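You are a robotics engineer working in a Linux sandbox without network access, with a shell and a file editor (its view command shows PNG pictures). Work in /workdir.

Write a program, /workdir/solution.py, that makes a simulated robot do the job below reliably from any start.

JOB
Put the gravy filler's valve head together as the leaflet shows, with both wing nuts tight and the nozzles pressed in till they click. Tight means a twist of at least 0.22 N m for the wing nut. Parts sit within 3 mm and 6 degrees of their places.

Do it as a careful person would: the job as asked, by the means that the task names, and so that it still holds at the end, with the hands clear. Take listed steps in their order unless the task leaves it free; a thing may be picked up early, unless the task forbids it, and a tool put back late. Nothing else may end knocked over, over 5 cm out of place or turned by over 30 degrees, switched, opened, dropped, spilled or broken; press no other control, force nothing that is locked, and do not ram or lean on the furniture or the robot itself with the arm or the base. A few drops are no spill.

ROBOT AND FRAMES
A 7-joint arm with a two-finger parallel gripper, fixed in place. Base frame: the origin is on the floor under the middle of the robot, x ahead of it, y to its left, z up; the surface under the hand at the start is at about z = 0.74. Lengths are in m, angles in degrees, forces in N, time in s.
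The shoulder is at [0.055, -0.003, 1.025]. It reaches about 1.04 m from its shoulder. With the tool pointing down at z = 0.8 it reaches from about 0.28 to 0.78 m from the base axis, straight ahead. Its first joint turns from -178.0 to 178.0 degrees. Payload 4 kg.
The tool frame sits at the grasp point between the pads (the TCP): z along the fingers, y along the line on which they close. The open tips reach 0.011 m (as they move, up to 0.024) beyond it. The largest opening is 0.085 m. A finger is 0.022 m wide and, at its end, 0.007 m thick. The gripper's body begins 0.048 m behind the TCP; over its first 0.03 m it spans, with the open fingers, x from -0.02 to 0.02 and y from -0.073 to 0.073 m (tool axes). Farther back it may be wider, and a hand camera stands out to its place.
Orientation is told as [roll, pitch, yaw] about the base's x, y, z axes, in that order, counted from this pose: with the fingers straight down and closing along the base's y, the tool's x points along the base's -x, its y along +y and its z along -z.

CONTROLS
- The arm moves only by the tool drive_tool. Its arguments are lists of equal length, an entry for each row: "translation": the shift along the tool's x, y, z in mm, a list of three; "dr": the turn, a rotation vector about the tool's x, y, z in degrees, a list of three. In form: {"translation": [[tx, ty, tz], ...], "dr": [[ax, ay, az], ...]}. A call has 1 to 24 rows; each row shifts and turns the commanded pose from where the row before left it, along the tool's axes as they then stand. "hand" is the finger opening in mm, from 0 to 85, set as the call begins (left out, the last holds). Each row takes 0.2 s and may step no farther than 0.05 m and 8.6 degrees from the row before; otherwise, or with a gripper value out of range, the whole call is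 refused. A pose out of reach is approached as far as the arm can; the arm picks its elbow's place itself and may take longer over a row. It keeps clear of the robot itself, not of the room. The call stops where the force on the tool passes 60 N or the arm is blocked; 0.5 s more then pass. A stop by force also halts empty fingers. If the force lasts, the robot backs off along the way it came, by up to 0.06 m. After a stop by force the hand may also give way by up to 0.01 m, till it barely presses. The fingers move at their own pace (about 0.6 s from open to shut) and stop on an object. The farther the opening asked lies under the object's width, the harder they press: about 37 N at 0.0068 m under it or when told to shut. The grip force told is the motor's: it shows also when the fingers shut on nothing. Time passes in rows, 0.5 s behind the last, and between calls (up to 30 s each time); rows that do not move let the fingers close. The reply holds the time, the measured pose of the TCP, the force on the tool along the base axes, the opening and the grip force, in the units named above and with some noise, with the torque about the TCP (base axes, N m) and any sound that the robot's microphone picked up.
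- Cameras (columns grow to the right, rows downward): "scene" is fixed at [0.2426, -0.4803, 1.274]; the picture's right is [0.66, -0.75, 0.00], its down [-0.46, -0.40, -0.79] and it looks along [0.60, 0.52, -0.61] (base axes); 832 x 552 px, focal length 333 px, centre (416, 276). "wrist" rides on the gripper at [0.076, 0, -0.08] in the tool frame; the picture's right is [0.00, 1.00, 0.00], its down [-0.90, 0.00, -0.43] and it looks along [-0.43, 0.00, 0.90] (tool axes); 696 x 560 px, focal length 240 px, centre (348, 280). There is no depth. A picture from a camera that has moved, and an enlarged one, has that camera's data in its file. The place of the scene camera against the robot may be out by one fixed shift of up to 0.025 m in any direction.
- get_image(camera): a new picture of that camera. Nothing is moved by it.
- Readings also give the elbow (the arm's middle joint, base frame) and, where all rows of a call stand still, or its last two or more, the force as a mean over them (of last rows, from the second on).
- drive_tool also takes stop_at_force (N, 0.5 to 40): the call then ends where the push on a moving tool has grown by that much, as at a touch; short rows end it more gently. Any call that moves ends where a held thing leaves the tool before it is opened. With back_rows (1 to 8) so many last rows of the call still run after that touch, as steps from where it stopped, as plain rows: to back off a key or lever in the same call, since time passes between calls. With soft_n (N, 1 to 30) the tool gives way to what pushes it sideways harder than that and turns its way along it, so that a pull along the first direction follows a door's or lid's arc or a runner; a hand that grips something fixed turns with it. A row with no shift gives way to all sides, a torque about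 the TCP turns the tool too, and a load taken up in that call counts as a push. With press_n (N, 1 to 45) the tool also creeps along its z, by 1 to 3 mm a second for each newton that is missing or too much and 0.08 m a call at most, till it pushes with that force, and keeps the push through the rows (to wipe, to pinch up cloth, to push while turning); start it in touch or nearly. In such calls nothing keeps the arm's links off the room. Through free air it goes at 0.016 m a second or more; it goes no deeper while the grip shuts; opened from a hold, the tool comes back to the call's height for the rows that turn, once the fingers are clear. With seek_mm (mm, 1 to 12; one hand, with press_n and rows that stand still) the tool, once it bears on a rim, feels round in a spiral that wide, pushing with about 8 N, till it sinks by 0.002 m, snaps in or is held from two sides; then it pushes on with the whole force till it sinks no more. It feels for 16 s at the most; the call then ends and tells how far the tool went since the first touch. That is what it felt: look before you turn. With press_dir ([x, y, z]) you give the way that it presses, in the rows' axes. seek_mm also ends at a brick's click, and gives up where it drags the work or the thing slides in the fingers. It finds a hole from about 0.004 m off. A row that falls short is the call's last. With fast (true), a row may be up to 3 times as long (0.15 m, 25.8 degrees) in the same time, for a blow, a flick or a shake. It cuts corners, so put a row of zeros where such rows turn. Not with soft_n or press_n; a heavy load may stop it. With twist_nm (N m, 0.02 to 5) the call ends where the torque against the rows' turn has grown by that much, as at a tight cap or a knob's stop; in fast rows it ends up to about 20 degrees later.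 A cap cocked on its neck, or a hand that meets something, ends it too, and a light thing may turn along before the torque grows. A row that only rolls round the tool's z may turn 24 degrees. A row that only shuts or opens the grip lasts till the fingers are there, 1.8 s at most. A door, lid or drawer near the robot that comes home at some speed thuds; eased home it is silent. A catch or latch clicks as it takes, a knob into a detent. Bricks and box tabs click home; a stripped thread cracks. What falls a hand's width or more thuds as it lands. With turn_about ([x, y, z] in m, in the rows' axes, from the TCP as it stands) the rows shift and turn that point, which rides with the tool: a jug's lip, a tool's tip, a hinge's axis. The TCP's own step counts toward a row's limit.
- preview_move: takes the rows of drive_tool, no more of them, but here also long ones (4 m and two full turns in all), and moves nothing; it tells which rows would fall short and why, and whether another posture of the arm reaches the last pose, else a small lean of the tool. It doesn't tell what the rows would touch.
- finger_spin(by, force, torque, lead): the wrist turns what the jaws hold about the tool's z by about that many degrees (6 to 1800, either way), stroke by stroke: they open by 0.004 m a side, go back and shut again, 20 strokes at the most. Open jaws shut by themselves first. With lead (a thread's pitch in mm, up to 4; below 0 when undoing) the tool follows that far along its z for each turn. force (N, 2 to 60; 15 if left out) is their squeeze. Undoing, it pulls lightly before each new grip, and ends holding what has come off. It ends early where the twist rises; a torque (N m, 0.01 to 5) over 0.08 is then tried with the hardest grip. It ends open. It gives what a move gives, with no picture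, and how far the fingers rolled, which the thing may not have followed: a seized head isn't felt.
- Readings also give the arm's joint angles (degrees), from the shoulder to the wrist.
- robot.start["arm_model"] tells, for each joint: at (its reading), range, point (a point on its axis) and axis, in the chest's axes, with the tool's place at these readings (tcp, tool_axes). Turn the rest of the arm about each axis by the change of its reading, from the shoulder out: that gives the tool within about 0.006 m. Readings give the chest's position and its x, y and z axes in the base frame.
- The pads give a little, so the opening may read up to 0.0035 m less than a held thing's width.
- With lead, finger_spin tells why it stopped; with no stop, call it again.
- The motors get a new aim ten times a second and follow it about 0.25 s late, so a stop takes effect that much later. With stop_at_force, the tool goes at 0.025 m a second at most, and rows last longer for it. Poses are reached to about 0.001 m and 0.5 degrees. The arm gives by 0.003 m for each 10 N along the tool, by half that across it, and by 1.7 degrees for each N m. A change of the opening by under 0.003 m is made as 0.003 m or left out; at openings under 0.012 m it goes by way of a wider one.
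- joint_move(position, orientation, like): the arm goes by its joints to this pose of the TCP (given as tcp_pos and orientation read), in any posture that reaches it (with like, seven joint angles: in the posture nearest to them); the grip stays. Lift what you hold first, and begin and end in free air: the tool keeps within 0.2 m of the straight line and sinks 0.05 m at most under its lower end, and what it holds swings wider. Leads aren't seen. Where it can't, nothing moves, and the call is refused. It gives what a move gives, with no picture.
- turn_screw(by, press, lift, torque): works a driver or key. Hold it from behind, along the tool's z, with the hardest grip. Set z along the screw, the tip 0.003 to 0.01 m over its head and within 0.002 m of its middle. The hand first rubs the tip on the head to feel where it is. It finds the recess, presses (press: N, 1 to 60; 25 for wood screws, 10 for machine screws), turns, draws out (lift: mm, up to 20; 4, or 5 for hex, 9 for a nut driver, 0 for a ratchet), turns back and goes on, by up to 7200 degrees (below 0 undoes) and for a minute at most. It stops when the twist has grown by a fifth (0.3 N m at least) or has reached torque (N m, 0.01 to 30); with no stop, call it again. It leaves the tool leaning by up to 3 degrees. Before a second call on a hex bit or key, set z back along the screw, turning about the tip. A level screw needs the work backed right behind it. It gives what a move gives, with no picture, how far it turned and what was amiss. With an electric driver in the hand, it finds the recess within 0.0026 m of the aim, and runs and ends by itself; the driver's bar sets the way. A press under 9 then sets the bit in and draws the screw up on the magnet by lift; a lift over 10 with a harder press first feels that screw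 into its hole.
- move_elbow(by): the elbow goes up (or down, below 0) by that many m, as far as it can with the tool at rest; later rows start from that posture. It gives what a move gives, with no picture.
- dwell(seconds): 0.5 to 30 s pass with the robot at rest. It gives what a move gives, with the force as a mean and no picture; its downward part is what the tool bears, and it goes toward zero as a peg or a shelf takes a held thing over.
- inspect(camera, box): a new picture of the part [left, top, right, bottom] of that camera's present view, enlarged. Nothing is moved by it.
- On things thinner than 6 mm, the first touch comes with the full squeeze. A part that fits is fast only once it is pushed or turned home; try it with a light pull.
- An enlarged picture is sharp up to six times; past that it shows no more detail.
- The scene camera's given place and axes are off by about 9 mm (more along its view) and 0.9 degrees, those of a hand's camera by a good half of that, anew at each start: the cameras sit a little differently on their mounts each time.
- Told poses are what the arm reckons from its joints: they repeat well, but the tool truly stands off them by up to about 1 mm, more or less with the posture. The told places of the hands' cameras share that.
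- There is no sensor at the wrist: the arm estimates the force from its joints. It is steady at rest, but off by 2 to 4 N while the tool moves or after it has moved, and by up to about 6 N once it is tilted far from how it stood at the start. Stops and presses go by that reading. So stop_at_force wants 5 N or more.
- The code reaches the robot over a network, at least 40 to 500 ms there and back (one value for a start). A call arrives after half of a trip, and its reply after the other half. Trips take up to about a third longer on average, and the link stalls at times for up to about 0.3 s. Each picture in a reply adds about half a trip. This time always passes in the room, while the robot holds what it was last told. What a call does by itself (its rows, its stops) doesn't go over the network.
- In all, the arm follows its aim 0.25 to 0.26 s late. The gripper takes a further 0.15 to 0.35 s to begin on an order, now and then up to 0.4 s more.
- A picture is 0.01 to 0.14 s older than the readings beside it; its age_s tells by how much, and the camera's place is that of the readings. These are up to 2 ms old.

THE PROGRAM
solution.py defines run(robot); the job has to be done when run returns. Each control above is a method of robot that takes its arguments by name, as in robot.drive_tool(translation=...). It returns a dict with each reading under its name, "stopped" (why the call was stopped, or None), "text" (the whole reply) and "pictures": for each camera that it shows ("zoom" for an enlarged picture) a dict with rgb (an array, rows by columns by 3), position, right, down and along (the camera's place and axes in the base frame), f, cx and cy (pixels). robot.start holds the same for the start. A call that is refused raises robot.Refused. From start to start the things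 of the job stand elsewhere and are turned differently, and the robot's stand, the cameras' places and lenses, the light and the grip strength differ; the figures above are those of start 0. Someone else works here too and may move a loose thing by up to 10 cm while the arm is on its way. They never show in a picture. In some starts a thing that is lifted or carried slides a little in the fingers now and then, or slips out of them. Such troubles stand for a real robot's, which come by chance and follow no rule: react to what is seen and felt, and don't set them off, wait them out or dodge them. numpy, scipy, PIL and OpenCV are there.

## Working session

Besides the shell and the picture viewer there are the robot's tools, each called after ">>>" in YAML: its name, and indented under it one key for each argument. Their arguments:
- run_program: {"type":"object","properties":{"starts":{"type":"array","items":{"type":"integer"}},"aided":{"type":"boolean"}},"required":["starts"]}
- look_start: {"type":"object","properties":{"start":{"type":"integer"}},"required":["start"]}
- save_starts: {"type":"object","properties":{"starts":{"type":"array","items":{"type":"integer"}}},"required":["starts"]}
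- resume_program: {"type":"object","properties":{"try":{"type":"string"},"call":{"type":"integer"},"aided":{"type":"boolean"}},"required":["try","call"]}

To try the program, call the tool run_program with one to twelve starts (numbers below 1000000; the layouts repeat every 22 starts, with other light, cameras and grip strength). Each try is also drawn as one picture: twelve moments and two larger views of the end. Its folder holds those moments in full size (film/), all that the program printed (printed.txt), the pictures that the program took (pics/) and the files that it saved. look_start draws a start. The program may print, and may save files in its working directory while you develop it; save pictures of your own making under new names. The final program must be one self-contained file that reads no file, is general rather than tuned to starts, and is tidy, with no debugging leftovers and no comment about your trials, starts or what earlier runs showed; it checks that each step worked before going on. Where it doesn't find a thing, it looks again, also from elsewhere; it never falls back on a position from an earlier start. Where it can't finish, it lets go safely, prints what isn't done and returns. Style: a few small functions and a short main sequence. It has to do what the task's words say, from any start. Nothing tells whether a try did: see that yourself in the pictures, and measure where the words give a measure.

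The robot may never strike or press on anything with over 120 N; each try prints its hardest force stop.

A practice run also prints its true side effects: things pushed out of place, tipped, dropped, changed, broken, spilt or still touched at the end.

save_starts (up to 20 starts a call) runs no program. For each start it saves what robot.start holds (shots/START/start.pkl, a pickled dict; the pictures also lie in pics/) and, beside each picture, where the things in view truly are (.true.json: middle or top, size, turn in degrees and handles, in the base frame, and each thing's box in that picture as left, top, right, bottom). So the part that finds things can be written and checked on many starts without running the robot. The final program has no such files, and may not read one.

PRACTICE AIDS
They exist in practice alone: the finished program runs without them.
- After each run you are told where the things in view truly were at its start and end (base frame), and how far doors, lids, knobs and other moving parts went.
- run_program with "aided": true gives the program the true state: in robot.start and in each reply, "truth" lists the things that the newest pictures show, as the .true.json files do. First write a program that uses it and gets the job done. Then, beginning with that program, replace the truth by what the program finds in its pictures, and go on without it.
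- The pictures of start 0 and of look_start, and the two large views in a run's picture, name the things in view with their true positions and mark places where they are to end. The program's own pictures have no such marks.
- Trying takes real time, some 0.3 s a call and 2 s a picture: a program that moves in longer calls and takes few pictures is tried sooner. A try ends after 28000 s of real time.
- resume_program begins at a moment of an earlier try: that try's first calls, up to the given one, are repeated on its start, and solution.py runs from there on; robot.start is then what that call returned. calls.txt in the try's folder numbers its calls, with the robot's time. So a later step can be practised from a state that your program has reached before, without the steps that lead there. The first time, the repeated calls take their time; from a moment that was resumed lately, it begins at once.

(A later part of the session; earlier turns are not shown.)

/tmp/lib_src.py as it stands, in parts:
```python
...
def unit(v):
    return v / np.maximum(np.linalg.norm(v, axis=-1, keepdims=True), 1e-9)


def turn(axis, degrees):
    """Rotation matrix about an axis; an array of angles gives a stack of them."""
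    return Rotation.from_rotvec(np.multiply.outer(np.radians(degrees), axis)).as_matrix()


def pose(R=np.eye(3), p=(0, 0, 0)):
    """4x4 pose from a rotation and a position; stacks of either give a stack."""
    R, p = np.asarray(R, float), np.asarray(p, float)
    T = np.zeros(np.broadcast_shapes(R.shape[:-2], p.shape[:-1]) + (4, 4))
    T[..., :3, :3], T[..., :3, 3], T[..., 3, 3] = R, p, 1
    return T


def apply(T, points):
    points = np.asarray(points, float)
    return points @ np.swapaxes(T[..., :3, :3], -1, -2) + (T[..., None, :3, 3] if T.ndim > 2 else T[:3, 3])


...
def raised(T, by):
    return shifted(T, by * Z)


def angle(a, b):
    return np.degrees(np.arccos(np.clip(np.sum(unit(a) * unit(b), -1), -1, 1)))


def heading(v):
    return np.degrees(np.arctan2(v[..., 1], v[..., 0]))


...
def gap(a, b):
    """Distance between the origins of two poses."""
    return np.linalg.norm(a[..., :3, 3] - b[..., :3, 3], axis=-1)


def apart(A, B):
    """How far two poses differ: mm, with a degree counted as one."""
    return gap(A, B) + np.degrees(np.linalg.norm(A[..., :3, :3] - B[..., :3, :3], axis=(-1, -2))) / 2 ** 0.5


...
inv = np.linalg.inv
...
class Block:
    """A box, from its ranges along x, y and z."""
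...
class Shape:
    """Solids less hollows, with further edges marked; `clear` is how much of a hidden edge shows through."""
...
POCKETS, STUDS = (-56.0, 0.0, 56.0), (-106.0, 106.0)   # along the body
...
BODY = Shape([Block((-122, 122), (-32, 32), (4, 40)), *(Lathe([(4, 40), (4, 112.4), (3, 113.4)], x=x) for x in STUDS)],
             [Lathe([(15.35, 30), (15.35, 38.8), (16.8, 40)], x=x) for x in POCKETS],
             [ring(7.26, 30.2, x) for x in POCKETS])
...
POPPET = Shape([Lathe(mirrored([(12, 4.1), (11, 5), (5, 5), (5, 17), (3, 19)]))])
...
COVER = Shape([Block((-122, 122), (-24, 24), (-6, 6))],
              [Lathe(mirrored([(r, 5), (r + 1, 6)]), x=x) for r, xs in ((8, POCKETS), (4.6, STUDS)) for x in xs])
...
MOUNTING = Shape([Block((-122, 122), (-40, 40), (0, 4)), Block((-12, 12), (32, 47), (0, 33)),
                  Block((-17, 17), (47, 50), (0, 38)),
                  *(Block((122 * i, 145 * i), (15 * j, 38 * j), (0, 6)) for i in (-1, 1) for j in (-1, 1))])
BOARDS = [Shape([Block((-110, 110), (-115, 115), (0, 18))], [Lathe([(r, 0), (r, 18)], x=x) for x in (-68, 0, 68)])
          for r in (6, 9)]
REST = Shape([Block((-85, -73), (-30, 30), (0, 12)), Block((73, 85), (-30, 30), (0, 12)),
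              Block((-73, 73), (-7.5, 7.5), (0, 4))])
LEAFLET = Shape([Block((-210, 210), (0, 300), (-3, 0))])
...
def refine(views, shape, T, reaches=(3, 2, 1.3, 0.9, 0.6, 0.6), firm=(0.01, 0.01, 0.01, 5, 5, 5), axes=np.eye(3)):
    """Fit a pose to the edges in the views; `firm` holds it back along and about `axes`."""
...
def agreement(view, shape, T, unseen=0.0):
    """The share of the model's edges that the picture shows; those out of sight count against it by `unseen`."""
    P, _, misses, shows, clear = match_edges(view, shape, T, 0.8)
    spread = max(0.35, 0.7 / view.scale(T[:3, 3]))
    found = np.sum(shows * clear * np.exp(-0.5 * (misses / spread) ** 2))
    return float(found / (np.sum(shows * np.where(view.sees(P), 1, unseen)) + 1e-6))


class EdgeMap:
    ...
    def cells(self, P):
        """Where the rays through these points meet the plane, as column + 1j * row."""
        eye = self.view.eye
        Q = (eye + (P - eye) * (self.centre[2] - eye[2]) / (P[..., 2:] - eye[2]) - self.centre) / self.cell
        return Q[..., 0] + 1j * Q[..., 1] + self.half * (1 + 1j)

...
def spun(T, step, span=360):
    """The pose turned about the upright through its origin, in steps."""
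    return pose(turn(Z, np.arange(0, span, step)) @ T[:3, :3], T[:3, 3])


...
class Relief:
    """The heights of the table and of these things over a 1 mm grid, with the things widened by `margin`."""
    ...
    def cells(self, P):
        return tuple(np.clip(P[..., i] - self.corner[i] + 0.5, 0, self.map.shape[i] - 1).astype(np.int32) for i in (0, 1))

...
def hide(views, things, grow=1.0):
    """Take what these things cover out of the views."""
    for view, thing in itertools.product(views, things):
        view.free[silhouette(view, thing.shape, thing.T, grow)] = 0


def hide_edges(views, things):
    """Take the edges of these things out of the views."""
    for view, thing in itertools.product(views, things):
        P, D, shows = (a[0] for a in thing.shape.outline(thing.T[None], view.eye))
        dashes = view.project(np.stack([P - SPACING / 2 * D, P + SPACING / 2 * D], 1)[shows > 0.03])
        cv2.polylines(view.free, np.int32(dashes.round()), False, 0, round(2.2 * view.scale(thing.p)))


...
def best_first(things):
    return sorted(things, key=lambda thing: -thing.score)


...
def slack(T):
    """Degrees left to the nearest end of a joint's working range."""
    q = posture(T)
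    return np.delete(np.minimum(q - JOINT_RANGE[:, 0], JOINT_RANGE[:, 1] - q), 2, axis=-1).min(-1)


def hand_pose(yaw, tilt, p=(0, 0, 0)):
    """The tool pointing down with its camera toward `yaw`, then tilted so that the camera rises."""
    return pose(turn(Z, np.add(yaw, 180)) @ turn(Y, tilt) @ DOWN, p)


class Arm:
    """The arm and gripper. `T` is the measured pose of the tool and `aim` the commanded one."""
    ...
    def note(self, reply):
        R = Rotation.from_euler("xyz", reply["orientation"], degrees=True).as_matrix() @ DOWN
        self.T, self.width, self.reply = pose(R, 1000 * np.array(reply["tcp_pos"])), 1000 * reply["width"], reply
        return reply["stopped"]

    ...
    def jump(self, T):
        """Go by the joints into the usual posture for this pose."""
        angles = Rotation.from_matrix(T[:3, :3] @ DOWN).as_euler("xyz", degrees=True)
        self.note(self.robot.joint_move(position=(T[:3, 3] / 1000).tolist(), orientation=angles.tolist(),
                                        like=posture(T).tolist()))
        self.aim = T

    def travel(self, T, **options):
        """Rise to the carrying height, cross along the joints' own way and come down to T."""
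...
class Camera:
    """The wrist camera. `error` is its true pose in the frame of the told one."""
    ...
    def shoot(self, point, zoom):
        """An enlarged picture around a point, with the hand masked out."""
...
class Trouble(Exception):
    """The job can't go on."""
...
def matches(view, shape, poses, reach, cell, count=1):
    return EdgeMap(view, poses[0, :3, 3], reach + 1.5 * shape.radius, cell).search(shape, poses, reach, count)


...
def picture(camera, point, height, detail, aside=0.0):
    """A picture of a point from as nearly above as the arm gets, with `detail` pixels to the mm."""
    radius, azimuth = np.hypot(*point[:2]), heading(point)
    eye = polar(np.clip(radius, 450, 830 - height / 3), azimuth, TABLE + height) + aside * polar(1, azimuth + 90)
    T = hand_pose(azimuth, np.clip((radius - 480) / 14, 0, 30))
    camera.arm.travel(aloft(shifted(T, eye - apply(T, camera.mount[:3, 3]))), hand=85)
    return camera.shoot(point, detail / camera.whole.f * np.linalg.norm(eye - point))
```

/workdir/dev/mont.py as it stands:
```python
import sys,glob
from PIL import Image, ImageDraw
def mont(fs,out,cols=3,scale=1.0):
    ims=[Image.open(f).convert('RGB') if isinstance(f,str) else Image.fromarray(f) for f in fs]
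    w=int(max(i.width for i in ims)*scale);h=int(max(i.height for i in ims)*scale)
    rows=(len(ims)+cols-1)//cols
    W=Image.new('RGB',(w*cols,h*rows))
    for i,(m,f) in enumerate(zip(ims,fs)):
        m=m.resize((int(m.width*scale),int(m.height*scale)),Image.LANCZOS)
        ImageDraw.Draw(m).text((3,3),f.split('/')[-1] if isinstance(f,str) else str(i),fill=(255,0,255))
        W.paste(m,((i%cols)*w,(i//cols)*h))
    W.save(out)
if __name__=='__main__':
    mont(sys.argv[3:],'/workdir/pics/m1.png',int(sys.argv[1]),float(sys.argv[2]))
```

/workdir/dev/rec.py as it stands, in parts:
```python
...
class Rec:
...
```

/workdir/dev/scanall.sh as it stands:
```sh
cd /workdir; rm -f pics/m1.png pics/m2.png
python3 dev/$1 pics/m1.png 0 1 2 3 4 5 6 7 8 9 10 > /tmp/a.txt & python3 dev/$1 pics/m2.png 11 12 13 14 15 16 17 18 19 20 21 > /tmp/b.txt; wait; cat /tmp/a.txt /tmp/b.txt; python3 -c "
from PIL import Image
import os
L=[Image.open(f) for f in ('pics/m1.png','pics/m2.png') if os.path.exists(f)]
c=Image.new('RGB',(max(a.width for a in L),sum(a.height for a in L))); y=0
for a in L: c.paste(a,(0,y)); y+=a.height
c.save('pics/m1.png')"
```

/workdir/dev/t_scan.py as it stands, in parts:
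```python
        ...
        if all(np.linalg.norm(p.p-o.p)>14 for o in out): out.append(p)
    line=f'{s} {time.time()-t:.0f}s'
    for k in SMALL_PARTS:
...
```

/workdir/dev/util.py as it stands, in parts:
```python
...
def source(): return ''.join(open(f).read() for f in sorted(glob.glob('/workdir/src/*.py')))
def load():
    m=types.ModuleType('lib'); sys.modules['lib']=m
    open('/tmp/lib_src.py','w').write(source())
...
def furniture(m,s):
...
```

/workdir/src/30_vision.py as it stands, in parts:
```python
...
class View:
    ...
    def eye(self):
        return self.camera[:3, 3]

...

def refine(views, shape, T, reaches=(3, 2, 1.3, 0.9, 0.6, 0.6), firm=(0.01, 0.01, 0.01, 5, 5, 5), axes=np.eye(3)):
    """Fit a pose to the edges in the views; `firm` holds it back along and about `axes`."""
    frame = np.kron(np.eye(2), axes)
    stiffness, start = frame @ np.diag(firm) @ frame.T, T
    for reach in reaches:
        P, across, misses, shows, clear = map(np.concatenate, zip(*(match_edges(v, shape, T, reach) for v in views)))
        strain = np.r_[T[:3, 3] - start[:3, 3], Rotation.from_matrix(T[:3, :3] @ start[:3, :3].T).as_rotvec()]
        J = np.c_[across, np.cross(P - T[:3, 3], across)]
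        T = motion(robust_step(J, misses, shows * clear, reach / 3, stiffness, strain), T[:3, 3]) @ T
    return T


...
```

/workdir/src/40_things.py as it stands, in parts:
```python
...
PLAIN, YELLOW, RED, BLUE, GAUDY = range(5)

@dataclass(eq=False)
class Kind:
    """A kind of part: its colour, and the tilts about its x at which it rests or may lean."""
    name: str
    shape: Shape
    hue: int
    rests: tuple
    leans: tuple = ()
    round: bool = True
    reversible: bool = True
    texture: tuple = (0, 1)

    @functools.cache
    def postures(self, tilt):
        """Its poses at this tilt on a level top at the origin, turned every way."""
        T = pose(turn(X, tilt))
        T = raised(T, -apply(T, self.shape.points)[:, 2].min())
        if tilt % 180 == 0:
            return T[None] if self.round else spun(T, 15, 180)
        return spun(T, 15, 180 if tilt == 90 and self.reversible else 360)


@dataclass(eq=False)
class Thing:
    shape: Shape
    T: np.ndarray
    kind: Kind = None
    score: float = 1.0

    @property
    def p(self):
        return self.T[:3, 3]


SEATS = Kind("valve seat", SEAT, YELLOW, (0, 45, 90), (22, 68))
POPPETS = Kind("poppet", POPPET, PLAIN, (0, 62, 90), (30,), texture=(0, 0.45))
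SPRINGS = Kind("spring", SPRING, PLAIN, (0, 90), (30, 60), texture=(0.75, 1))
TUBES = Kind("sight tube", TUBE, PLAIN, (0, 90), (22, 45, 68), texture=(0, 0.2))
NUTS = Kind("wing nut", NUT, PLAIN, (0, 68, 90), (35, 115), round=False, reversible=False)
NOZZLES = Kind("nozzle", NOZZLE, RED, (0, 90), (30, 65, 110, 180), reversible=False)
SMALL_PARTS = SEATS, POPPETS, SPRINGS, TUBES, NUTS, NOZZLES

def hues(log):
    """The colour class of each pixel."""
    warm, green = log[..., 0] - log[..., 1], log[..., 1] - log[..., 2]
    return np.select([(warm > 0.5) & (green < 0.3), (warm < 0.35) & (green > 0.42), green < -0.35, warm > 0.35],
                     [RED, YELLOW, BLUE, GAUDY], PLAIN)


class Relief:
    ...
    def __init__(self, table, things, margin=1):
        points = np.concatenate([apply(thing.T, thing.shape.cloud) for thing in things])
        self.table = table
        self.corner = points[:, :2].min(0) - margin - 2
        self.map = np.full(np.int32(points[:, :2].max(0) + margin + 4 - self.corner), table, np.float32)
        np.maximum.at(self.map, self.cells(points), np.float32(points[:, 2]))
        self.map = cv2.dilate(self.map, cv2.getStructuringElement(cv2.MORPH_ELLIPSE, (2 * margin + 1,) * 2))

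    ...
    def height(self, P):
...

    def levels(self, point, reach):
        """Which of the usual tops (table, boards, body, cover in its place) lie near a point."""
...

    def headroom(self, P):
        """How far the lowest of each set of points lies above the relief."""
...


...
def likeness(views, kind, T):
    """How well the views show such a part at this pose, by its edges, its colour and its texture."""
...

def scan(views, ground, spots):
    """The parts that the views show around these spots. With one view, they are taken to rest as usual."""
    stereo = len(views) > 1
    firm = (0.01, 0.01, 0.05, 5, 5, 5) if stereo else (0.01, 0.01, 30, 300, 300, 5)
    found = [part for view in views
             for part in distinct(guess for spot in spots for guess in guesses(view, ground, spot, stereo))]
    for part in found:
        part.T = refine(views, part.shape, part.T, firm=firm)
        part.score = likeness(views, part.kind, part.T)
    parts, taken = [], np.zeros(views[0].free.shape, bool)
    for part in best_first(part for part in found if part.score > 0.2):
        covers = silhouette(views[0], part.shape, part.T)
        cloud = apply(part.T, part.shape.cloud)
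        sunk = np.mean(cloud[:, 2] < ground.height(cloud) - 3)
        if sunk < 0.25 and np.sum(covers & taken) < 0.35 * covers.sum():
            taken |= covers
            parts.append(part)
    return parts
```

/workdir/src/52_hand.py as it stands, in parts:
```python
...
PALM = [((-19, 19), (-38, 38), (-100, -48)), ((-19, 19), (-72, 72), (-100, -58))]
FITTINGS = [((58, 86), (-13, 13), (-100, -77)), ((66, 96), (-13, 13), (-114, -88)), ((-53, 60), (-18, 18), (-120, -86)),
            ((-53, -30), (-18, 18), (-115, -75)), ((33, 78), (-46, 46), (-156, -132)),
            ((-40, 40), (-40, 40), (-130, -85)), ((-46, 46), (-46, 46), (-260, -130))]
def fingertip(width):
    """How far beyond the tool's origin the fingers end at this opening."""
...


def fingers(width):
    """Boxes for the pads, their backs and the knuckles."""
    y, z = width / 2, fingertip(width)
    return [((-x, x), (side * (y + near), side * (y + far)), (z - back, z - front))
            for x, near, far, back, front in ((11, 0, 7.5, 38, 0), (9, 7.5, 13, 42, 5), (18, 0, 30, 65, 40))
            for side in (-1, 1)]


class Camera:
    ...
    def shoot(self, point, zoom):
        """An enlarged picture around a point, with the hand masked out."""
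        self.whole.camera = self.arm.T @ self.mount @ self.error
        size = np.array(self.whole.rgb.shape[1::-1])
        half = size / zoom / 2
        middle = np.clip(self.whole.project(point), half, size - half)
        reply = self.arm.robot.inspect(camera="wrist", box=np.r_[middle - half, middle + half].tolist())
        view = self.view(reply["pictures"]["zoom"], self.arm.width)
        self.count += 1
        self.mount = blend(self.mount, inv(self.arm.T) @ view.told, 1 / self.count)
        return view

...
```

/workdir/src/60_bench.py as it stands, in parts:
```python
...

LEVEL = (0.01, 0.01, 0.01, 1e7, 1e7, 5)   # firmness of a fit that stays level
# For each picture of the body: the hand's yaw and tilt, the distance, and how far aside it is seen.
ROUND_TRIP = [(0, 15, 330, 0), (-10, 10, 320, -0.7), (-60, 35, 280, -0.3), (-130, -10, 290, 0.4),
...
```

>>> run_program:
  starts: [2]
  aided: true

```text
start 2: the program ran to its end; ended at 54 s after 33 calls; force stops 0; side effects: none; picture: runs/017_start2/film.png
truly, at the start (base frame, m): valve seat middle [0.536, 0.435, 0.769], turned 148.0 degrees; valve seat middle [0.459, 0.313, 0.751], turned -18.0 degrees; valve seat middle [0.458, 0.196, 0.751], turned -76.0 degrees; poppet middle [0.737, 0.25, 0.759], turned -2.0 degrees; poppet middle [0.67, 0.561, 0.759], turned -48.0 degrees; poppet middle [0.736, 0.201, 0.759], turned -169.0 degrees; spring middle [0.746, 0.161, 0.753], turned 34.0 degrees; spring middle [0.486, 0.253, 0.753], turned -44.0 degrees; spring middle [0.473, 0.146, 0.753], turned -151.0 degrees; sight tube middle [0.626, -0.04, 0.76], turned -178.0 degrees; sight tube middle [0.572, -0.161, 0.783], turned 61.0 degrees; sight tube middle [0.49,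 -0.218, 0.765], turned 55.0 degrees; head cover middle [0.675, 0.1, 0.758], turned -90.0 degrees; wing nut middle [0.617, 0.169, 0.749], turned -148.0 degrees; wing nut middle [0.804, -0.269, 0.749], turned -85.0 degrees; nozzle middle [0.683, -0.054, 0.753], turned 139.0 degrees
truly, at the end (base frame, m): valve seat middle [0.536, 0.435, 0.769], turned 148.0 degrees; valve seat middle [0.459, 0.313, 0.751], turned -18.0 degrees; valve seat middle [0.458, 0.196, 0.751], turned -76.0 degrees; poppet middle [0.737, 0.25, 0.759], turned -2.0 degrees; poppet middle [0.67, 0.561, 0.759], turned -48.0 degrees; poppet middle [0.736, 0.201, 0.759], turned -169.0 degrees; spring middle [0.746, 0.161, 0.753], turned 34.0 degrees; spring middle [0.486, 0.253, 0.753], turned -44.0 degrees; spring middle [0.473, 0.146, 0.753], turned -151.0 degrees; sight tube middle [0.626, -0.04, 0.76], turned -178.0 degrees; sight tube middle [0.572, -0.161, 0.783], turned 61.0 degrees; sight tube middle [0.49, -0.218, 0.765], turned 55.0 degrees; head cover middle [0.675, 0.1, 0.758], turned -90.0 degrees; wing nut middle [0.617, 0.169, 0.749], turned -148.0 degrees; wing nut middle [0.804, -0.269, 0.749], turned -85.0 degrees; nozzle middle [0.683, -0.054, 0.753], turned 139.0 degrees
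dwell [[-0.5, -1.0, 1.1, 0.22], [-0.5, -0.9, 0.8, 0.22], [-0.5, -0.9, 0.9, 0.22], [-0.5, -0.9, 0.9, 0.22]]
dwell [[-0.7, 1.0, 0.2, 0.2], [-0.6, 0.7, 0.1, 0.2], [-0.6, 0.8, 0.2, 0.2], [-0.6, 0.8, 0.1, 0.2]]
dwell [[-0.3, 1.3, 0.6, 0.2], [-0.3, 1.3, 0.6, 0.33], [-0.3, 1.3, 0.7, 0.33], [-0.3, 1.3, 0.7, 0.33]]
dwell [[-0.1, -0.3, 0.9, 0.24], [0.0, -0.3, 0.9, 0.24], [0.0, -0.3, 0.9, 0.24], [0.0, -0.3, 0.9, 0.24]]
still [[0.3, -0.4, -0.2, 0.18], [0.2, -0.4, -0.1, 0.18], [0.2, -0.5, -0.2, 0.21], [0.2, -0.5, -0.2, 0.18]]
still [[-0.4, 0.1, -0.3, 0.18], [-0.4, 0.0, -0.4, 0.18], [-0.4, 0.0, -0.4, 0.18], [-0.4, 0.0, -0.4, 0.18]]
still [[-0.4, 0.6, 1.0, 0.22], [-0.2, 0.7, 1.1, 0.22], [-0.2, 0.7, 1.1, 0.22], [-0.2, 0.7, 1.1, 0.22]]
still [[0.1, 0.6, 1.3, 0.22], [0.1, 0.6, 1.4, 0.22], [0.1, 0.6, 1.3, 0.22], [0.1, 0.6, 1.4, 0.22]]
```

```bash
cd /workdir && cat > solution.py <<'EOF'
import sys; sys.path.insert(0,'/workdir/dev')
from util import source
from rec import Rec
exec(source())
def run(robot):
    arm=Arm(Rec(robot)); cam=Camera(arm); arm.jump(hand_pose(0,0,(500,0,1000))); mount=cam.mount
    for c in ((737,250,759),(670,561,759),(736,201,759)):
        c=np.array(c,float)
        for s in (-65,65):
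            V=[picture(cam,c,290,3.0,s)]; T0=arm.T; V+=[cam.shoot(c,3.6) for k in range(2)]; arm.note(robot.dwell(seconds=0.5)); T1=arm.T
            out=[]
            for v in V:
                T=matches(v,POPPET,pose(p=c)[None],20,0.7)[0][1]; T=refine([v],POPPET,T,(1,0.6,0.6),(0.01,0.01,1e3,1e6,1e6,5))
                out.append(((T[:3,3]-c)[:2].round(1).tolist(),((v.told@inv(mount))[:3,3]-T0[:3,3]).round(1).tolist()))
            print(out,(T1[:3,3]-T0[:3,3]).round(1),arm.reply['joint angles'][2])
EOF
```

```text
(no output)
```

>>> run_program:
  starts: [2]
  aided: true

```text
start 2: the program ran to its end; ended at 31 s after 31 calls; force stops 0; side effects: none; picture: runs/018_start2/film.png
truly, at the start (base frame, m): valve seat middle [0.536, 0.435, 0.769], turned 148.0 degrees; valve seat middle [0.459, 0.313, 0.751], turned -18.0 degrees; valve seat middle [0.458, 0.196, 0.751], turned -76.0 degrees; poppet middle [0.737, 0.25, 0.759], turned -2.0 degrees; poppet middle [0.67, 0.561, 0.759], turned -48.0 degrees; poppet middle [0.736, 0.201, 0.759], turned -169.0 degrees; spring middle [0.746, 0.161, 0.753], turned 34.0 degrees; spring middle [0.486, 0.253, 0.753], turned -44.0 degrees; spring middle [0.473, 0.146, 0.753], turned -151.0 degrees; sight tube middle [0.626, -0.04, 0.76], turned -178.0 degrees; sight tube middle [0.572, -0.161, 0.783], turned 61.0 degrees; sight tube middle [0.49, -0.218, 0.765], turned 55.0 degrees; head cover middle [0.675, 0.1, 0.758], turned -90.0 degrees; wing nut middle [0.617, 0.169, 0.749], turned -148.0 degrees; wing nut middle [0.804, -0.269, 0.749], turned -85.0 degrees; nozzle middle [0.683, -0.054, 0.753], turned 139.0 degrees
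truly, at the end (base frame, m): valve seat middle [0.536, 0.435, 0.769], turned 148.0 degrees; valve seat middle [0.459, 0.313, 0.751], turned -18.0 degrees; valve seat middle [0.458, 0.196, 0.751], turned -76.0 degrees; poppet middle [0.737, 0.25, 0.759], turned -2.0 degrees; poppet middle [0.67, 0.561, 0.759], turned -48.0 degrees; poppet middle [0.736, 0.201, 0.759], turned -169.0 degrees; spring middle [0.746, 0.161, 0.753], turned 34.0 degrees; spring middle [0.486, 0.253, 0.753], turned -44.0 degrees; spring middle [0.473, 0.146, 0.753], turned -151.0 degrees; sight tube middle [0.626, -0.04, 0.76], turned -178.0 degrees; sight tube middle [0.572, -0.161, 0.783], turned 61.0 degrees; sight tube middle [0.49, -0.218, 0.765], turned 55.0 degrees; head cover middle [0.675, 0.1, 0.758], turned -90.0 degrees; wing nut middle [0.617, 0.169, 0.749], turned -148.0 degrees; nozzle middle [0.683, -0.054, 0.753], turned 139.0 degrees; nozzle middle [0.534, -0.399, 0.752], turned -163.0 degrees
[([-2.6, 1.9], [-0.3, 1.7, -0.4]), ([-1.6, 1.2], [0.0, 1.3, 0.3]), ([-2.1, 1.3], [0.4, 1.0, 0.5])] [ 0.2 -0.7  0.6] -6.6
[([-2.0, 1.7], [-0.1, 2.5, -0.2]), ([-0.9, -0.9], [0.1, 2.0, -0.3]), ([-1.1, -0.5], [0.1, 1.7, -0.1])] [-0.2  0.2 -0.1] -2.3
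[([-2.2, 1.5], [-0.0, 1.0, 0.1]), ([-2.4, 1.8], [-0.0, 1.0, 0.1]), ([-2.4, 1.7], [-0.0, 1.0, 0.1])] [ 0.1 -0.2  0. ] -10.5
[([-0.6, 0.2], [0.1, 1.3, -0.1]), ([-0.8, 0.5], [0.1, 1.1, -0.2]), ([-0.8, 0.5], [0.2, 1.0, -0.3])] [ 0.3 -0.4  0. ] -2.9
[([-2.4, 1.2], [0.2, 0.6, -0.2]), ([-2.4, 1.5], [0.2, 0.5, -0.2]), ([-2.4, 1.5], [0.2, 0.6, -0.1])] [ 0.  -0.8 -0.2] -5.5
[([-1.7, -0.8], [0.4, 1.1, -0.1]), ([-1.8, -0.5], [0.1, 1.1, 0.2]), ([-1.8, -0.4], [-0.1, 1.2, 0.2])] [-0.4  0.   0.4] -1.4
```

```bash
cd /workdir && python3 - <<'EOF'
p='src/52_hand.py'; s=open(p).read()
s=s.replace('''        """An enlarged picture around a point, with the hand masked out."""
''','''        """An enlarged picture around a point, once the arm is still, with the hand masked out."""
        self.arm.note(self.arm.robot.dwell(seconds=0.8))
''')
s=s.replace('''def fingers(width):
    """Boxes for the pads, their backs and the knuckles."""
    y, z = width / 2, fingertip(width)
    return [((-x, x), (side * (y + near), side * (y + far)), (z - back, z - front))
''','''def fingers(width, stroke=0.0):
    """Boxes for the pads, their backs and the knuckles, as each finger opens from this width by `stroke`."""
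    y, z = width / 2, fingertip(width)
    return [((-x, x), (side * (y + near), side * (y + far + stroke)), (z - back, z - front))
''')
open(p,'w').write(s)

p='src/40_things.py'; s=open(p).read()
a=s.index('@dataclass(eq=False)\nclass Kind'); b=s.index('def hues(')
s=s[:a]+'''@dataclass(eq=False)
class Kind:
    """A kind of part. Tilts are about its x, in degrees; `entry` is how far it slides into its place."""
    name: str
    shape: Shape
    hue: int
    waists: list
    entry: float
    rests: tuple = (0,)
    leans: tuple = ()
    round: bool = True
    reversible: bool = True
    texture: tuple = (0, 1)
    vague: float = 3.0   # how far the pictures may be out about its tilt

    @functools.cache
    def postures(self, tilt):
        """Its poses at this tilt on a level top at the origin, turned every way."""
        T = pose(turn(X, tilt))
        T = raised(T, -apply(T, self.shape.points)[:, 2].min())
        if tilt % 180 == 0:
            return T[None] if self.round else spun(T, 15, 180)
        return spun(T, 15, 180 if tilt == 90 and self.reversible else 360)

    def alike(self, T):
        """The poses that are as good as T, by the part's symmetry."""
        if self.round and angle(T[:3, 2], Z) % 179 > 1:
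            level = unit(np.cross(Z, T[:3, 2]))
            T = pose(np.column_stack([np.cross(level, T[:3, 2]), level, T[:3, 2]]), T[:3, 3])
        spins = spun(np.eye(4), 15 if self.round else 180)
        return T @ (np.concatenate([spins, spins @ pose(turn(Y, 180))]) if self.reversible else spins)


@dataclass(eq=False)
class Thing:
    shape: Shape
    T: np.ndarray
    kind: Kind = None
    score: float = 1.0

    @property
    def p(self):
        return self.T[:3, 3]

    @property
    def cloud(self):
        return apply(self.T, self.shape.cloud)


def waist(width, low, high, weakness=0.0, R=np.eye(3), x=0.0):
    """Where the pads may close: along y of the axes R, on a line that runs along their z from `low` to `high`."""
    return pose(R) @ pose(p=(x, 0, (low + high) / 2)), width, high - low, weakness


def ends(length, radius):
    return waist(length, -radius, radius, 1.5, turn(X, 90))


SEATS = Kind("valve seat", SEAT, YELLOW, [waist(30, -10, 10), ends(22, 9)], 10, (0, 45, 90), (22, 68))
POPPETS = Kind("poppet", POPPET, PLAIN, [waist(24, -4, 4), waist(10, 6, 17, 0.4), waist(10, -17, -6, 0.4), ends(38, 3)],
               14, (0, 62, 90), (30,), texture=(0, 0.45))
SPRINGS = Kind("spring", SPRING, PLAIN, [waist(17.4, -12, 12), ends(25, 7)], 14, (0, 90), (30, 60),
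               texture=(0.75, 1), vague=8)
TUBES = Kind("sight tube", TUBE, PLAIN, [waist(40, -24, 24), ends(49, 18)], 12, (0, 90), (22, 45, 68), texture=(0, 0.2))
COVERS = Kind("cover", COVER, BLUE, [waist(48, -6, 6, abs(x) / 30, x=x) for x in (0, -25, 25)], 25,
              round=False, reversible=False, vague=1.5)
NUTS = Kind("wing nut", NUT, PLAIN, [waist(42.3, 3, 11, 0, turn(Z, 90)), waist(18.7, -12, 1)], 5, (0, 68, 90), (35, 115),
            round=False, reversible=False, vague=9)
NOZZLES = Kind("nozzle", NOZZLE, RED, [waist(25, -12, 2), waist(16, -20.5, -13, 1), ends(44, 5)], 10,
               (0, 90), (30, 65, 110, 180), reversible=False)
SMALL_PARTS = SEATS, POPPETS, SPRINGS, TUBES, NUTS, NOZZLES


'''+s[b:]
s=s.replace("points = np.concatenate([apply(thing.T, thing.shape.cloud) for thing in things])","points = np.concatenate([thing.cloud for thing in things])")
s=s.replace("        self.map = cv2.dilate(self.map, cv2.getStructuringElement(cv2.MORPH_ELLIPSE, (2 * margin + 1,) * 2))",
"        self.map = cv2.dilate(cv2.morphologyEx(self.map, cv2.MORPH_CLOSE, None),\n                              cv2.getStructuringElement(cv2.MORPH_ELLIPSE, (2 * margin + 1,) * 2))")
s=s.replace('''def scan(views''','''def settled(views, ground, part):
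    """The part's pose, set upright or flat and down on its top where the views allow it."""
    T, tilt = part.T, angle(part.T[:3, 2], Z)
    off = tilt - 90 * round(tilt / 90)
    if abs(off) < part.kind.vague:
        T = pose(turn(unit(np.cross(T[:3, 2], Z)), off) @ T[:3, :3], T[:3, 3])
    drop = min(apply(T, part.shape.points)[:, 2].min() - ground.levels(part.p, 15), key=abs, default=0)
    return refine(views, part.shape, raised(T, -drop * (abs(drop) < 3)), (0.9, 0.6, 0.6), LEVEL_FIXED)


def scan(views''')
s=s.replace('''        part.score = likeness(views, part.kind, part.T)
''','''        usual = min(abs(angle(part.T[:3, 2], Z) - tilt) for tilt in (*part.kind.rests, 180)) < 9
        part.score = likeness(views, part.kind, part.T) * (1 if usual else 0.85)
''')
s=s.replace('''        cloud = apply(part.T, part.shape.cloud)
        sunk = np.mean(cloud[:, 2] < ground.height(cloud) - 3)
''','''        sunk = np.mean(part.cloud[:, 2] < ground.height(part.cloud) - 3)
''')
s=s.replace('''            taken |= covers
''','''            taken |= covers
            part.T = settled(views, ground, part)
''')
s=s.replace("firm = (0.01, 0.01, 0.05, 5, 5, 5) if stereo else (0.01, 0.01, 30, 300, 300, 5)","firm = FREE if stereo else RESTING")
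s=s.replace('LEVEL_FIXED','SLIDING')
open(p,'w').write(s)

p='src/30_vision.py'; s=open(p).read()
s=s.replace('''def refine(views, shape, T, reaches=(3, 2, 1.3, 0.9, 0.6, 0.6), firm=(0.01, 0.01, 0.01, 5, 5, 5), axes=np.eye(3)):''',
'''# How firmly a fit is held back along and about x, y and z.
FREE = (0.01, 0.01, 0.03, 5, 5, 5)
LEVEL = (0.01, 0.01, 0.01, 1e7, 1e7, 5)
RESTING = (0.01, 0.01, 30, 300, 300, 5)
SLIDING = (0.01, 0.01, 1e4, 1e7, 1e7, 5)


def refine(views, shape, T, reaches=(3, 2, 1.3, 0.9, 0.6, 0.6), firm=FREE, axes=np.eye(3)):''')
open(p,'w').write(s)
p='src/60_bench.py'; s=open(p).read()
s=s.replace("LEVEL = (0.01, 0.01, 0.01, 1e7, 1e7, 5)   # firmness of a fit that stays level\n","")
open(p,'w').write(s)
EOF
mv src/60_bench.py src/60_body.py
cat > src/70_plan.py <<'EOF'


# ---------------------------------------------------------------- choosing grips

# From roomy to tight: the gap beside the part for each finger, the gap kept to other things, and the cost.
FITS = [(6, 5, 0.0), (4, 3, 0.5), (3, 2, 1.2), (2, 1, 2.5)]


@dataclass(eq=False)
class Grip:
    """The tool's pose in a part's frame; `span` is the part's whole size across the fingers."""
    G: np.ndarray
    width: float
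    span: float
    weakness: float


@dataclass(eq=False)
class Stop:
    """One end of a move: the part's pose, the fingers' opening, and what speaks against it."""
    T: np.ndarray = None
    opening: float = 0.0
    cost: float = np.inf


@functools.cache
def grips(kind):
    """The grips that put enough of the pads on a waist of the part, and none on a wider place."""
    found = []
    for T, width, length, weakness in kind.waists:
        line = np.outer(np.arange(0.25 - length / 2, length / 2, 0.5), Z)
        cloud = apply(inv(T), kind.shape.cloud)
        wider, span = cloud[np.abs(cloud[:, 1]) > width / 2 + 1], max(width, 2 * np.abs(cloud[:, 1]).max())
        limit = 0 if kind.round and T[2, 2] < 0.5 else 90 if kind.reversible else 180
        for pitch, aside, depth in itertools.product(np.arange(-limit, limit + 1, 7.5), (0, -3.5, 3.5, -7, 7),
                                                     np.arange(4 - length / 2, 14, max(2, length / 10))):
            G = pose(turn(Y, pitch) @ DOWN) @ pose(p=(aside, 0, depth - fingertip(width)))
            on_pad, fouls = (np.minimum(11 - np.abs(P[:, 0]), fingertip(width) - P[:, 2])
                             for P in (apply(inv(G), line), apply(inv(G), wider)))
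            covered = 0.5 * np.clip(on_pad / 3, 0, 1).sum()
            if covered > 3.4 and np.all(fouls < -1.5):
                found.append(Grip(T @ G, width, span, weakness + 6 / min(covered, 16) + abs(aside) / 20))
    return found


@functools.cache
def hand_points(width, opening):
    """Points all over the hand, as it closes from `opening` to `width`."""
    points = []
    for i, box in enumerate(fingers(width, (opening - width) / 2) + PALM + FITTINGS):
        axes = [np.linspace(a, b, 2 + int(abs(b - a) / (4 if i < 4 else 10))) for a, b in box]
        grid = np.stack(np.meshgrid(*axes), -1)
        points.append(grid[~ndimage.binary_erosion(np.ones(grid.shape[:3]))])
    return np.concatenate(points)


def way_out(T):
    """The most nearly upward direction that runs along the pads."""
    return unit(Z - T[..., :3, 1] * T[..., 2, 1:2])


def strain(tools):
    """How awkward these tool poses are; infinite where the arm can't take them."""
    tilt, cant, left = angle(-tools[..., :3, 2], Z), np.abs(90 - angle(tools[..., :3, 1], Z)), slack(tools)
    return np.where((left > 0) & (tilt < 66) & (cant < 47),
                    (tilt / 60) ** 2 + (cant / 25) ** 2 + np.clip(1 - left / 15, 0, 1), np.inf)


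def roomiest(grip, poses, costs, reliefs, limit):
    """Of these poses of the part, the best for the grip that leaves the hand clear and costs under `limit`."""
    best = Stop()
    for (stroke, _, cost), relief in zip(FITS, reliefs):
        opening = round(grip.span + 2 * stroke)
        for i in np.argsort(costs):
            if costs[i] + cost >= min(best.cost, limit):
                break
            tool = poses[i] @ grip.G
            points = apply(tool, hand_points(grip.width, opening))
            if all(relief.headroom(points + out * way_out(tool)) > 2 for out in (0, 12, 28, 50)):
                best = Stop(poses[i], opening, costs[i] + cost)
    return best


def plan(part, targets, extra, reliefs):
    """The best way to take a part to one of the targets, each at an extra cost: (grip, start, end), or None."""
    choices, sources = grips(part.kind), part.kind.alike(part.T)
    G = np.array([grip.G for grip in choices])[:, None]
    picks = strain(sources @ G) + np.array([[grip.weakness] for grip in choices])
    usable = np.flatnonzero(picks.min(1) < np.inf)
    puts = strain(targets @ G[usable]) + extra
    best, limit = None, 99
    for n in np.argsort(picks[usable].min(1) + puts.min(1)):
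        grip = choices[usable[n]]
        start = roomiest(grip, sources, picks[usable[n]], reliefs, limit - puts[n].min())
        end = roomiest(grip, targets, puts[n], reliefs, limit - start.cost)
        if end.cost < np.inf:
            best, limit = (grip, start, end), start.cost + end.cost
    return best
EOF
cat >> dev/t_scan.py <<'EOF'
EOF
sed -i "s|^    line=f'{s} {time.time()-t:.0f}s'|    pickle.dump([(p.kind.name,p.T,p.score) for p in out],open(f'/tmp/survey{s}.pkl','wb')); line=f'{s} {time.time()-t:.0f}s'|" dev/t_scan.py
export OMP_NUM_THREADS=1; time sh dev/scanall.sh t_scan.py | grep -c MISS; sh dev/scanall.sh t_close.py
```

```text
0
Still running in the background as job /tmp/bash_jobs.1000/c45b5c5cb5b3 (pid 4291).
real	5m50.458s
user	10m2.958s
sys	0m3.285s
```

```bash
cd /workdir && cat > src/65_bench.py <<'EOF'


# ---------------------------------------------------------------- what lies where

# In the body's frame: the middles of the pictures that cover the bench, and of the spots in each.
TILES = np.array([(u, v, 15) for u in range(-475, 476, 190) for v in (-190, -30, 130, 290)[::(-1) ** (u % 4 // 2)]])
SPOTS = np.array([(u, v, 0) for u in (-63, 0, 63) for v in (-54, 0, 54)])


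def spacing(a, b):
    """Level distance between points."""
    return np.linalg.norm((np.asarray(a) - b)[..., :2], axis=-1)


def locate(view, shape, T, span, reach, cell=2.5, firm=SLIDING):
    """The best fit of a shape within `reach` and `span` degrees of a pose."""
    poses = spun(pose(turn(Z, -span) @ T[:3, :3], T[:3, 3]), 1.5, 2 * span + 1)
    fits = [refine([view], shape, T, (2 * cell, cell, cell, 1.3, 0.9), firm)
            for _, T in matches(view, shape, poses, reach, cell, 6)]
    return best_first(Thing(shape, T, score=agreement(view, shape, T)) for T in fits)[0]


class Bench:
    """The furniture, the loose parts and the fitted ones, as last seen."""

    def __init__(self, camera, body):
        self.camera, self.arm, self.body, self.table = camera, camera.arm, Thing(BODY, body), body[2, 3]
        self.loose, self.fitted, self.failures, self.lost = [], [], [], body[:3, 3]
        view = self.overview()
        self.leaflet = locate(view, LEAFLET, body @ pose(turn(X, 60), (0, 260, 5)), 25, 130)
        self.low = [locate(view, board, body @ pose(p=(x, 60, 0)), 30, 90) for board, x in zip(BOARDS, (-300, 300))]
        self.low += [Thing(MOUNTING, body), self.find_rest(*self.find_cover())]
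        for tile in TILES:
            self.sweep(tile)

    def overview(self):
        T, point = overview(self.camera, heading(self.body.p))
        self.arm.travel(T, hand=85)
        view = self.camera.shoot(point, 1)
        hide([view], [self.body, *self.fitted])
        return view

    def relief(self, margin=1, leaving=(None,)):
        things = [self.body, Thing(LEAFLET_ROOM, self.leaflet.T), *self.low, *self.fitted,
                  *(part for part in self.loose if part not in leaving and part.score > 0.3)]
        return Relief(self.table, things, margin)

    def small(self):
        return [part for part in self.loose if part.kind is not COVERS]

    def find_cover(self):
        """The cover, and the close views that show it."""
        guess = self.body.T @ pose(p=(0, 140, 18))
        for span, reach in ((40, 100), (90, 200), (90, 300)):
            T = locate(self.overview(), COVER, guess, span, reach, firm=RESTING).T
            views = [picture(self.camera, T[:3, 3], 290, 2.0, aside) for aside in (-65, 65)]
            hide(views, [self.body, *self.fitted])
            T = refine(views, COVER, locate(views[0], COVER, T, 6, 15, 1.5, FREE).T)
            cover = Thing(COVER, T, COVERS, likeness(views, COVERS, T))
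            if cover.score > 0.35:
                self.loose = [*self.small(), cover]
                return cover, views
        raise Trouble("the cover is not to be seen")

    def find_rest(self, cover, views):
        """The stand under the cover. What shows of it is told from shadows by its colour."""
        view = views[0]
        hide([view], [cover], 2)
        view.log, view.slopes = view.log - view.log.mean(2, keepdims=True), {}
        under = pose(turn(Z, heading(cover.T[:3, 0])), np.r_[cover.p[:2], self.table])
        rest = locate(view, REST, under, 45, 50, 1.5)
        return rest if rest.score > 0.2 else Thing(REST, under)

    def update(self, views, spots, least, masked):
        """Replace what is known around these spots by the parts that the views show at least so well."""
        tall = [self.body, *self.fitted, *(part for part in self.loose if part.kind is COVERS)]
        for board in self.low[:2]:
            board.T = refine(views, board.shape, board.T, (3, 1.5, 0.9), (2, 2, 1e4, 1e7, 1e7, 3e4))
        hide(views, [self.leaflet] + tall * masked)
        hide_edges(views, self.low + tall)
        seen = [part for part in scan(views, self.relief(leaving=self.small()), spots) if part.score > least
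                and not any(other.kind is part.kind and gap(part.T, other.T) < 6 for other in self.fitted)]
        kept = [part for part in self.small() if np.abs(part.p - spots)[:, :2].max(1).min() > 29]
        self.loose = [part for part in self.loose if part.kind is COVERS]
        for part in best_first(seen) + kept:
            if all(spacing(part.p, other.p) > 12 for other in self.small()):
                self.loose.append(part)

    def sweep(self, tile, masked=True):
        view = picture(self.camera, apply(self.body.T, tile), 380, 2.0)
        self.update([view], apply(self.body.T, tile + SPOTS), 0.26, masked)

    def look(self, point):
        """See the parts at and beside a point from two sides; gives the views."""
        views = [picture(self.camera, point, 290, 3.0, aside) for aside in (-65, 65)]
        beside = [part.p for part in self.small() if 25 < spacing(part.p, point) < 70]
        self.update(views, np.array([point, *beside]), 0.35, False)
        return views

    def promise(self, part):
        return part.score - 0.2 * sum(spacing(T[:3, 3], part.p) < 35 for T in self.failures)

    def find(self, kind):
        """A loose part of this kind, seen just now. If none is known, the bench is searched anew."""
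        if kind is COVERS:
            return self.find_cover()[0]
        for offset in ((0, 0, 0), (95, 80, 0), (-95, -80, 0)):
            for tile in sorted(TILES + offset, key=lambda tile: spacing(apply(self.body.T, tile), self.lost)):
                while known := [part for part in self.loose if part.kind is kind]:
                    point = max(known, key=self.promise).p
                    self.look(point)
                    for part in best_first(self.loose):
                        if part.kind is kind and spacing(part.p, point) < 25:
                            return part
                    self.lost = point
                self.sweep(tile, masked=False)
        raise Trouble(f"no {kind.name} is left to be seen")

    def free_spot(self, part):
        """The roomiest place on the table between the robot and the body."""
        relief = self.relief(leaving=[part])
        room = ndimage.distance_transform_edt(relief.map <= self.table + 1)
        spots = apply(self.body.T, [(u, v, 0) for u in range(-240, 241, 20) for v in range(-170, -69, 20)])
        return max(spots, key=lambda p: min(room[relief.cells(p)], 80) - 0.3 * abs(np.hypot(*p[:2]) - 460))
EOF
python3 - <<'EOF'
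p='/workdir/src/25_parts.py'; s=open(p).read()
s=s.rstrip('\n')+'\nLEAFLET_ROOM = Shape([Block((-218, 218), (-3, 305), (2, 4))])\n'
open(p,'w').write(s)
EOF
cat > dev/t_plan.py <<'EOF'
import sys; sys.path.insert(0,'/workdir/dev')
from util import *
m=load(); globals().update({k:v for k,v in m.__dict__.items() if not k.startswith('__')})
K={k.name:k for k in SMALL_PARTS}
def bench(s):
    F=furniture(m,s); b=object.__new__(Bench); b.body=F[0]; b.table=F[0].T[2,3]; b.leaflet=F[1]; b.low=[F[4],F[5],F[3],F[6]]; b.fitted=[]; b.failures=[]
    L=[Thing(K[n].shape,T,K[n],sc) for n,T,sc in pickle.load(open(f'/tmp/close{s}.pkl','rb'))]
    for k in SMALL_PARTS:
        for n,T,sc in pickle.load(open(f'/tmp/survey{s}.pkl','rb')):
            if n==k.name and sum(p.kind is k for p in L)<(2 if k is NUTS else 3) and all(spacing(p.p,T[:3,3])>15 for p in L): L.append(Thing(k.shape,T,k,sc))
    b.loose=L+[Thing(COVER,F[2].T,COVERS)]; return b
if __name__=='__main__':
  print([len(grips(k)) for k in (*SMALL_PARTS,COVERS)])
  for s in map(int,sys.argv[2:]):
    b=bench(s); line=''; t=time.time()
    for kind,xs,h in STEPS:
        places=[b.body.T@pose(p=(x,0,h)) for x in xs]; line+=' |'
        for part in [p for p in b.loose if p.kind is kind]:
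            for n in range(3):
                T,E=targets(b,part,places); r=plan(part,T,E,[b.relief(mg,[part]) for _,mg,_ in FITS],[])
                tl=round(angle(part.T[:3,2],Z))
                if r is None: line+=f' [{kind.name[:3]} t{tl} r{np.hypot(*part.p[:2]):.0f} NONE {part.p.round()}]'; break
                g,a,e=r; goal=[P for P in places if gap(P,e.T)<1]; c=a.cost+e.cost-E[apart(T,e.T).argmin()]
                ta,te=angle(-(a.T@g.G)[:3,2],Z),angle(-(e.T@g.G)[:3,2],Z)
                line+=f" {c:.1f}"+('' if goal else 'u' if angle(e.T[:3,2],Z)%179<2 else 'L')+(f"(t{tl} w{g.width:.0f} {ta:.0f}/{te:.0f} o{a.opening-g.span:.0f}/{e.opening-g.span:.0f})" if c>3 else '')
                part.T=e.T
                if goal: break
            places=[P for P in places if P is not (goal[0] if r and goal else places[0])]
            b.loose.remove(part); b.fitted.append(part) if r and goal else None
    print(s,f'{time.time()-t:.0f}s',line,flush=True)
EOF
python3 - <<'EOF'
p='/workdir/src/70_plan.py'; s=open(p).read()
a=s.index('def plan(')
s=s[:a]+'''def targets(bench, part, places):
    """The poses that a part may be put in, and the cost of each: in a place, or on a free spot to be taken anew."""
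    kind, spot = part.kind, bench.free_spot(part)
    turns = [pose(turn(Z, yaw)) for yaw in (range(0, 180, 30) if kind is NUTS else [0])]
    options = [(T @ R, 0) for T in places for R in turns]
    if kind is not COVERS:
        aside = pose(bench.body.T[:3, :3], spot)
        options += [(aside @ R @ kind.postures(0)[0], 2.5) for R in turns]
        options += [(aside @ T, 5) for T in kind.postures(90)[::3 if kind is NUTS else 6]]
    poses, costs = zip(*((T, cost) for option, cost in options for T in kind.alike(option)))
    return np.array(poses), np.array(costs)


def plan(part, poses, costs, reliefs, failures):
    """The best way to take a part to one of the poses, unlike the tries that failed: (grip, start, end), or None."""
    choices, sources = grips(part.kind), part.kind.alike(part.T)
    G = np.array([grip.G for grip in choices])[:, None]
    picks = strain(sources @ G) + np.array([[grip.weakness] for grip in choices])
    picks += sum(np.clip(2 - apart(sources @ G, T) / 25, 0, 2) for T in failures if gap(T, part.T) < 50)
    usable = np.flatnonzero(picks.min(1) < np.inf)
    puts = strain(poses @ G[usable]) + costs
    best, limit = None, 99
    for n in np.argsort(picks[usable].min(1) + puts.min(1)):
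        grip = choices[usable[n]]
        start = roomiest(grip, sources, picks[usable[n]], reliefs, limit - puts[n].min())
        end = roomiest(grip, poses, puts[n], reliefs, limit - start.cost)
        if end.cost < np.inf:
            best, limit = (grip, start, end), start.cost + end.cost
    return best
'''
open(p,'w').write(s)
EOF
cat > src/90_main.py <<'EOF'


# ---------------------------------------------------------------- the job

# The leaflet's steps: the kind of part, its places along the body, and the height at which its middle comes to rest.
STEPS = [(SEATS, POCKETS, 41), (POPPETS, POCKETS, 57), (SPRINGS, POCKETS, 74.6), (TUBES, POCKETS, 64.5),
         (COVERS, [0], 95), (NUTS, STUDS, 121), (NOZZLES, POCKETS, 113)]
EOF
```

```text
(no output)
```

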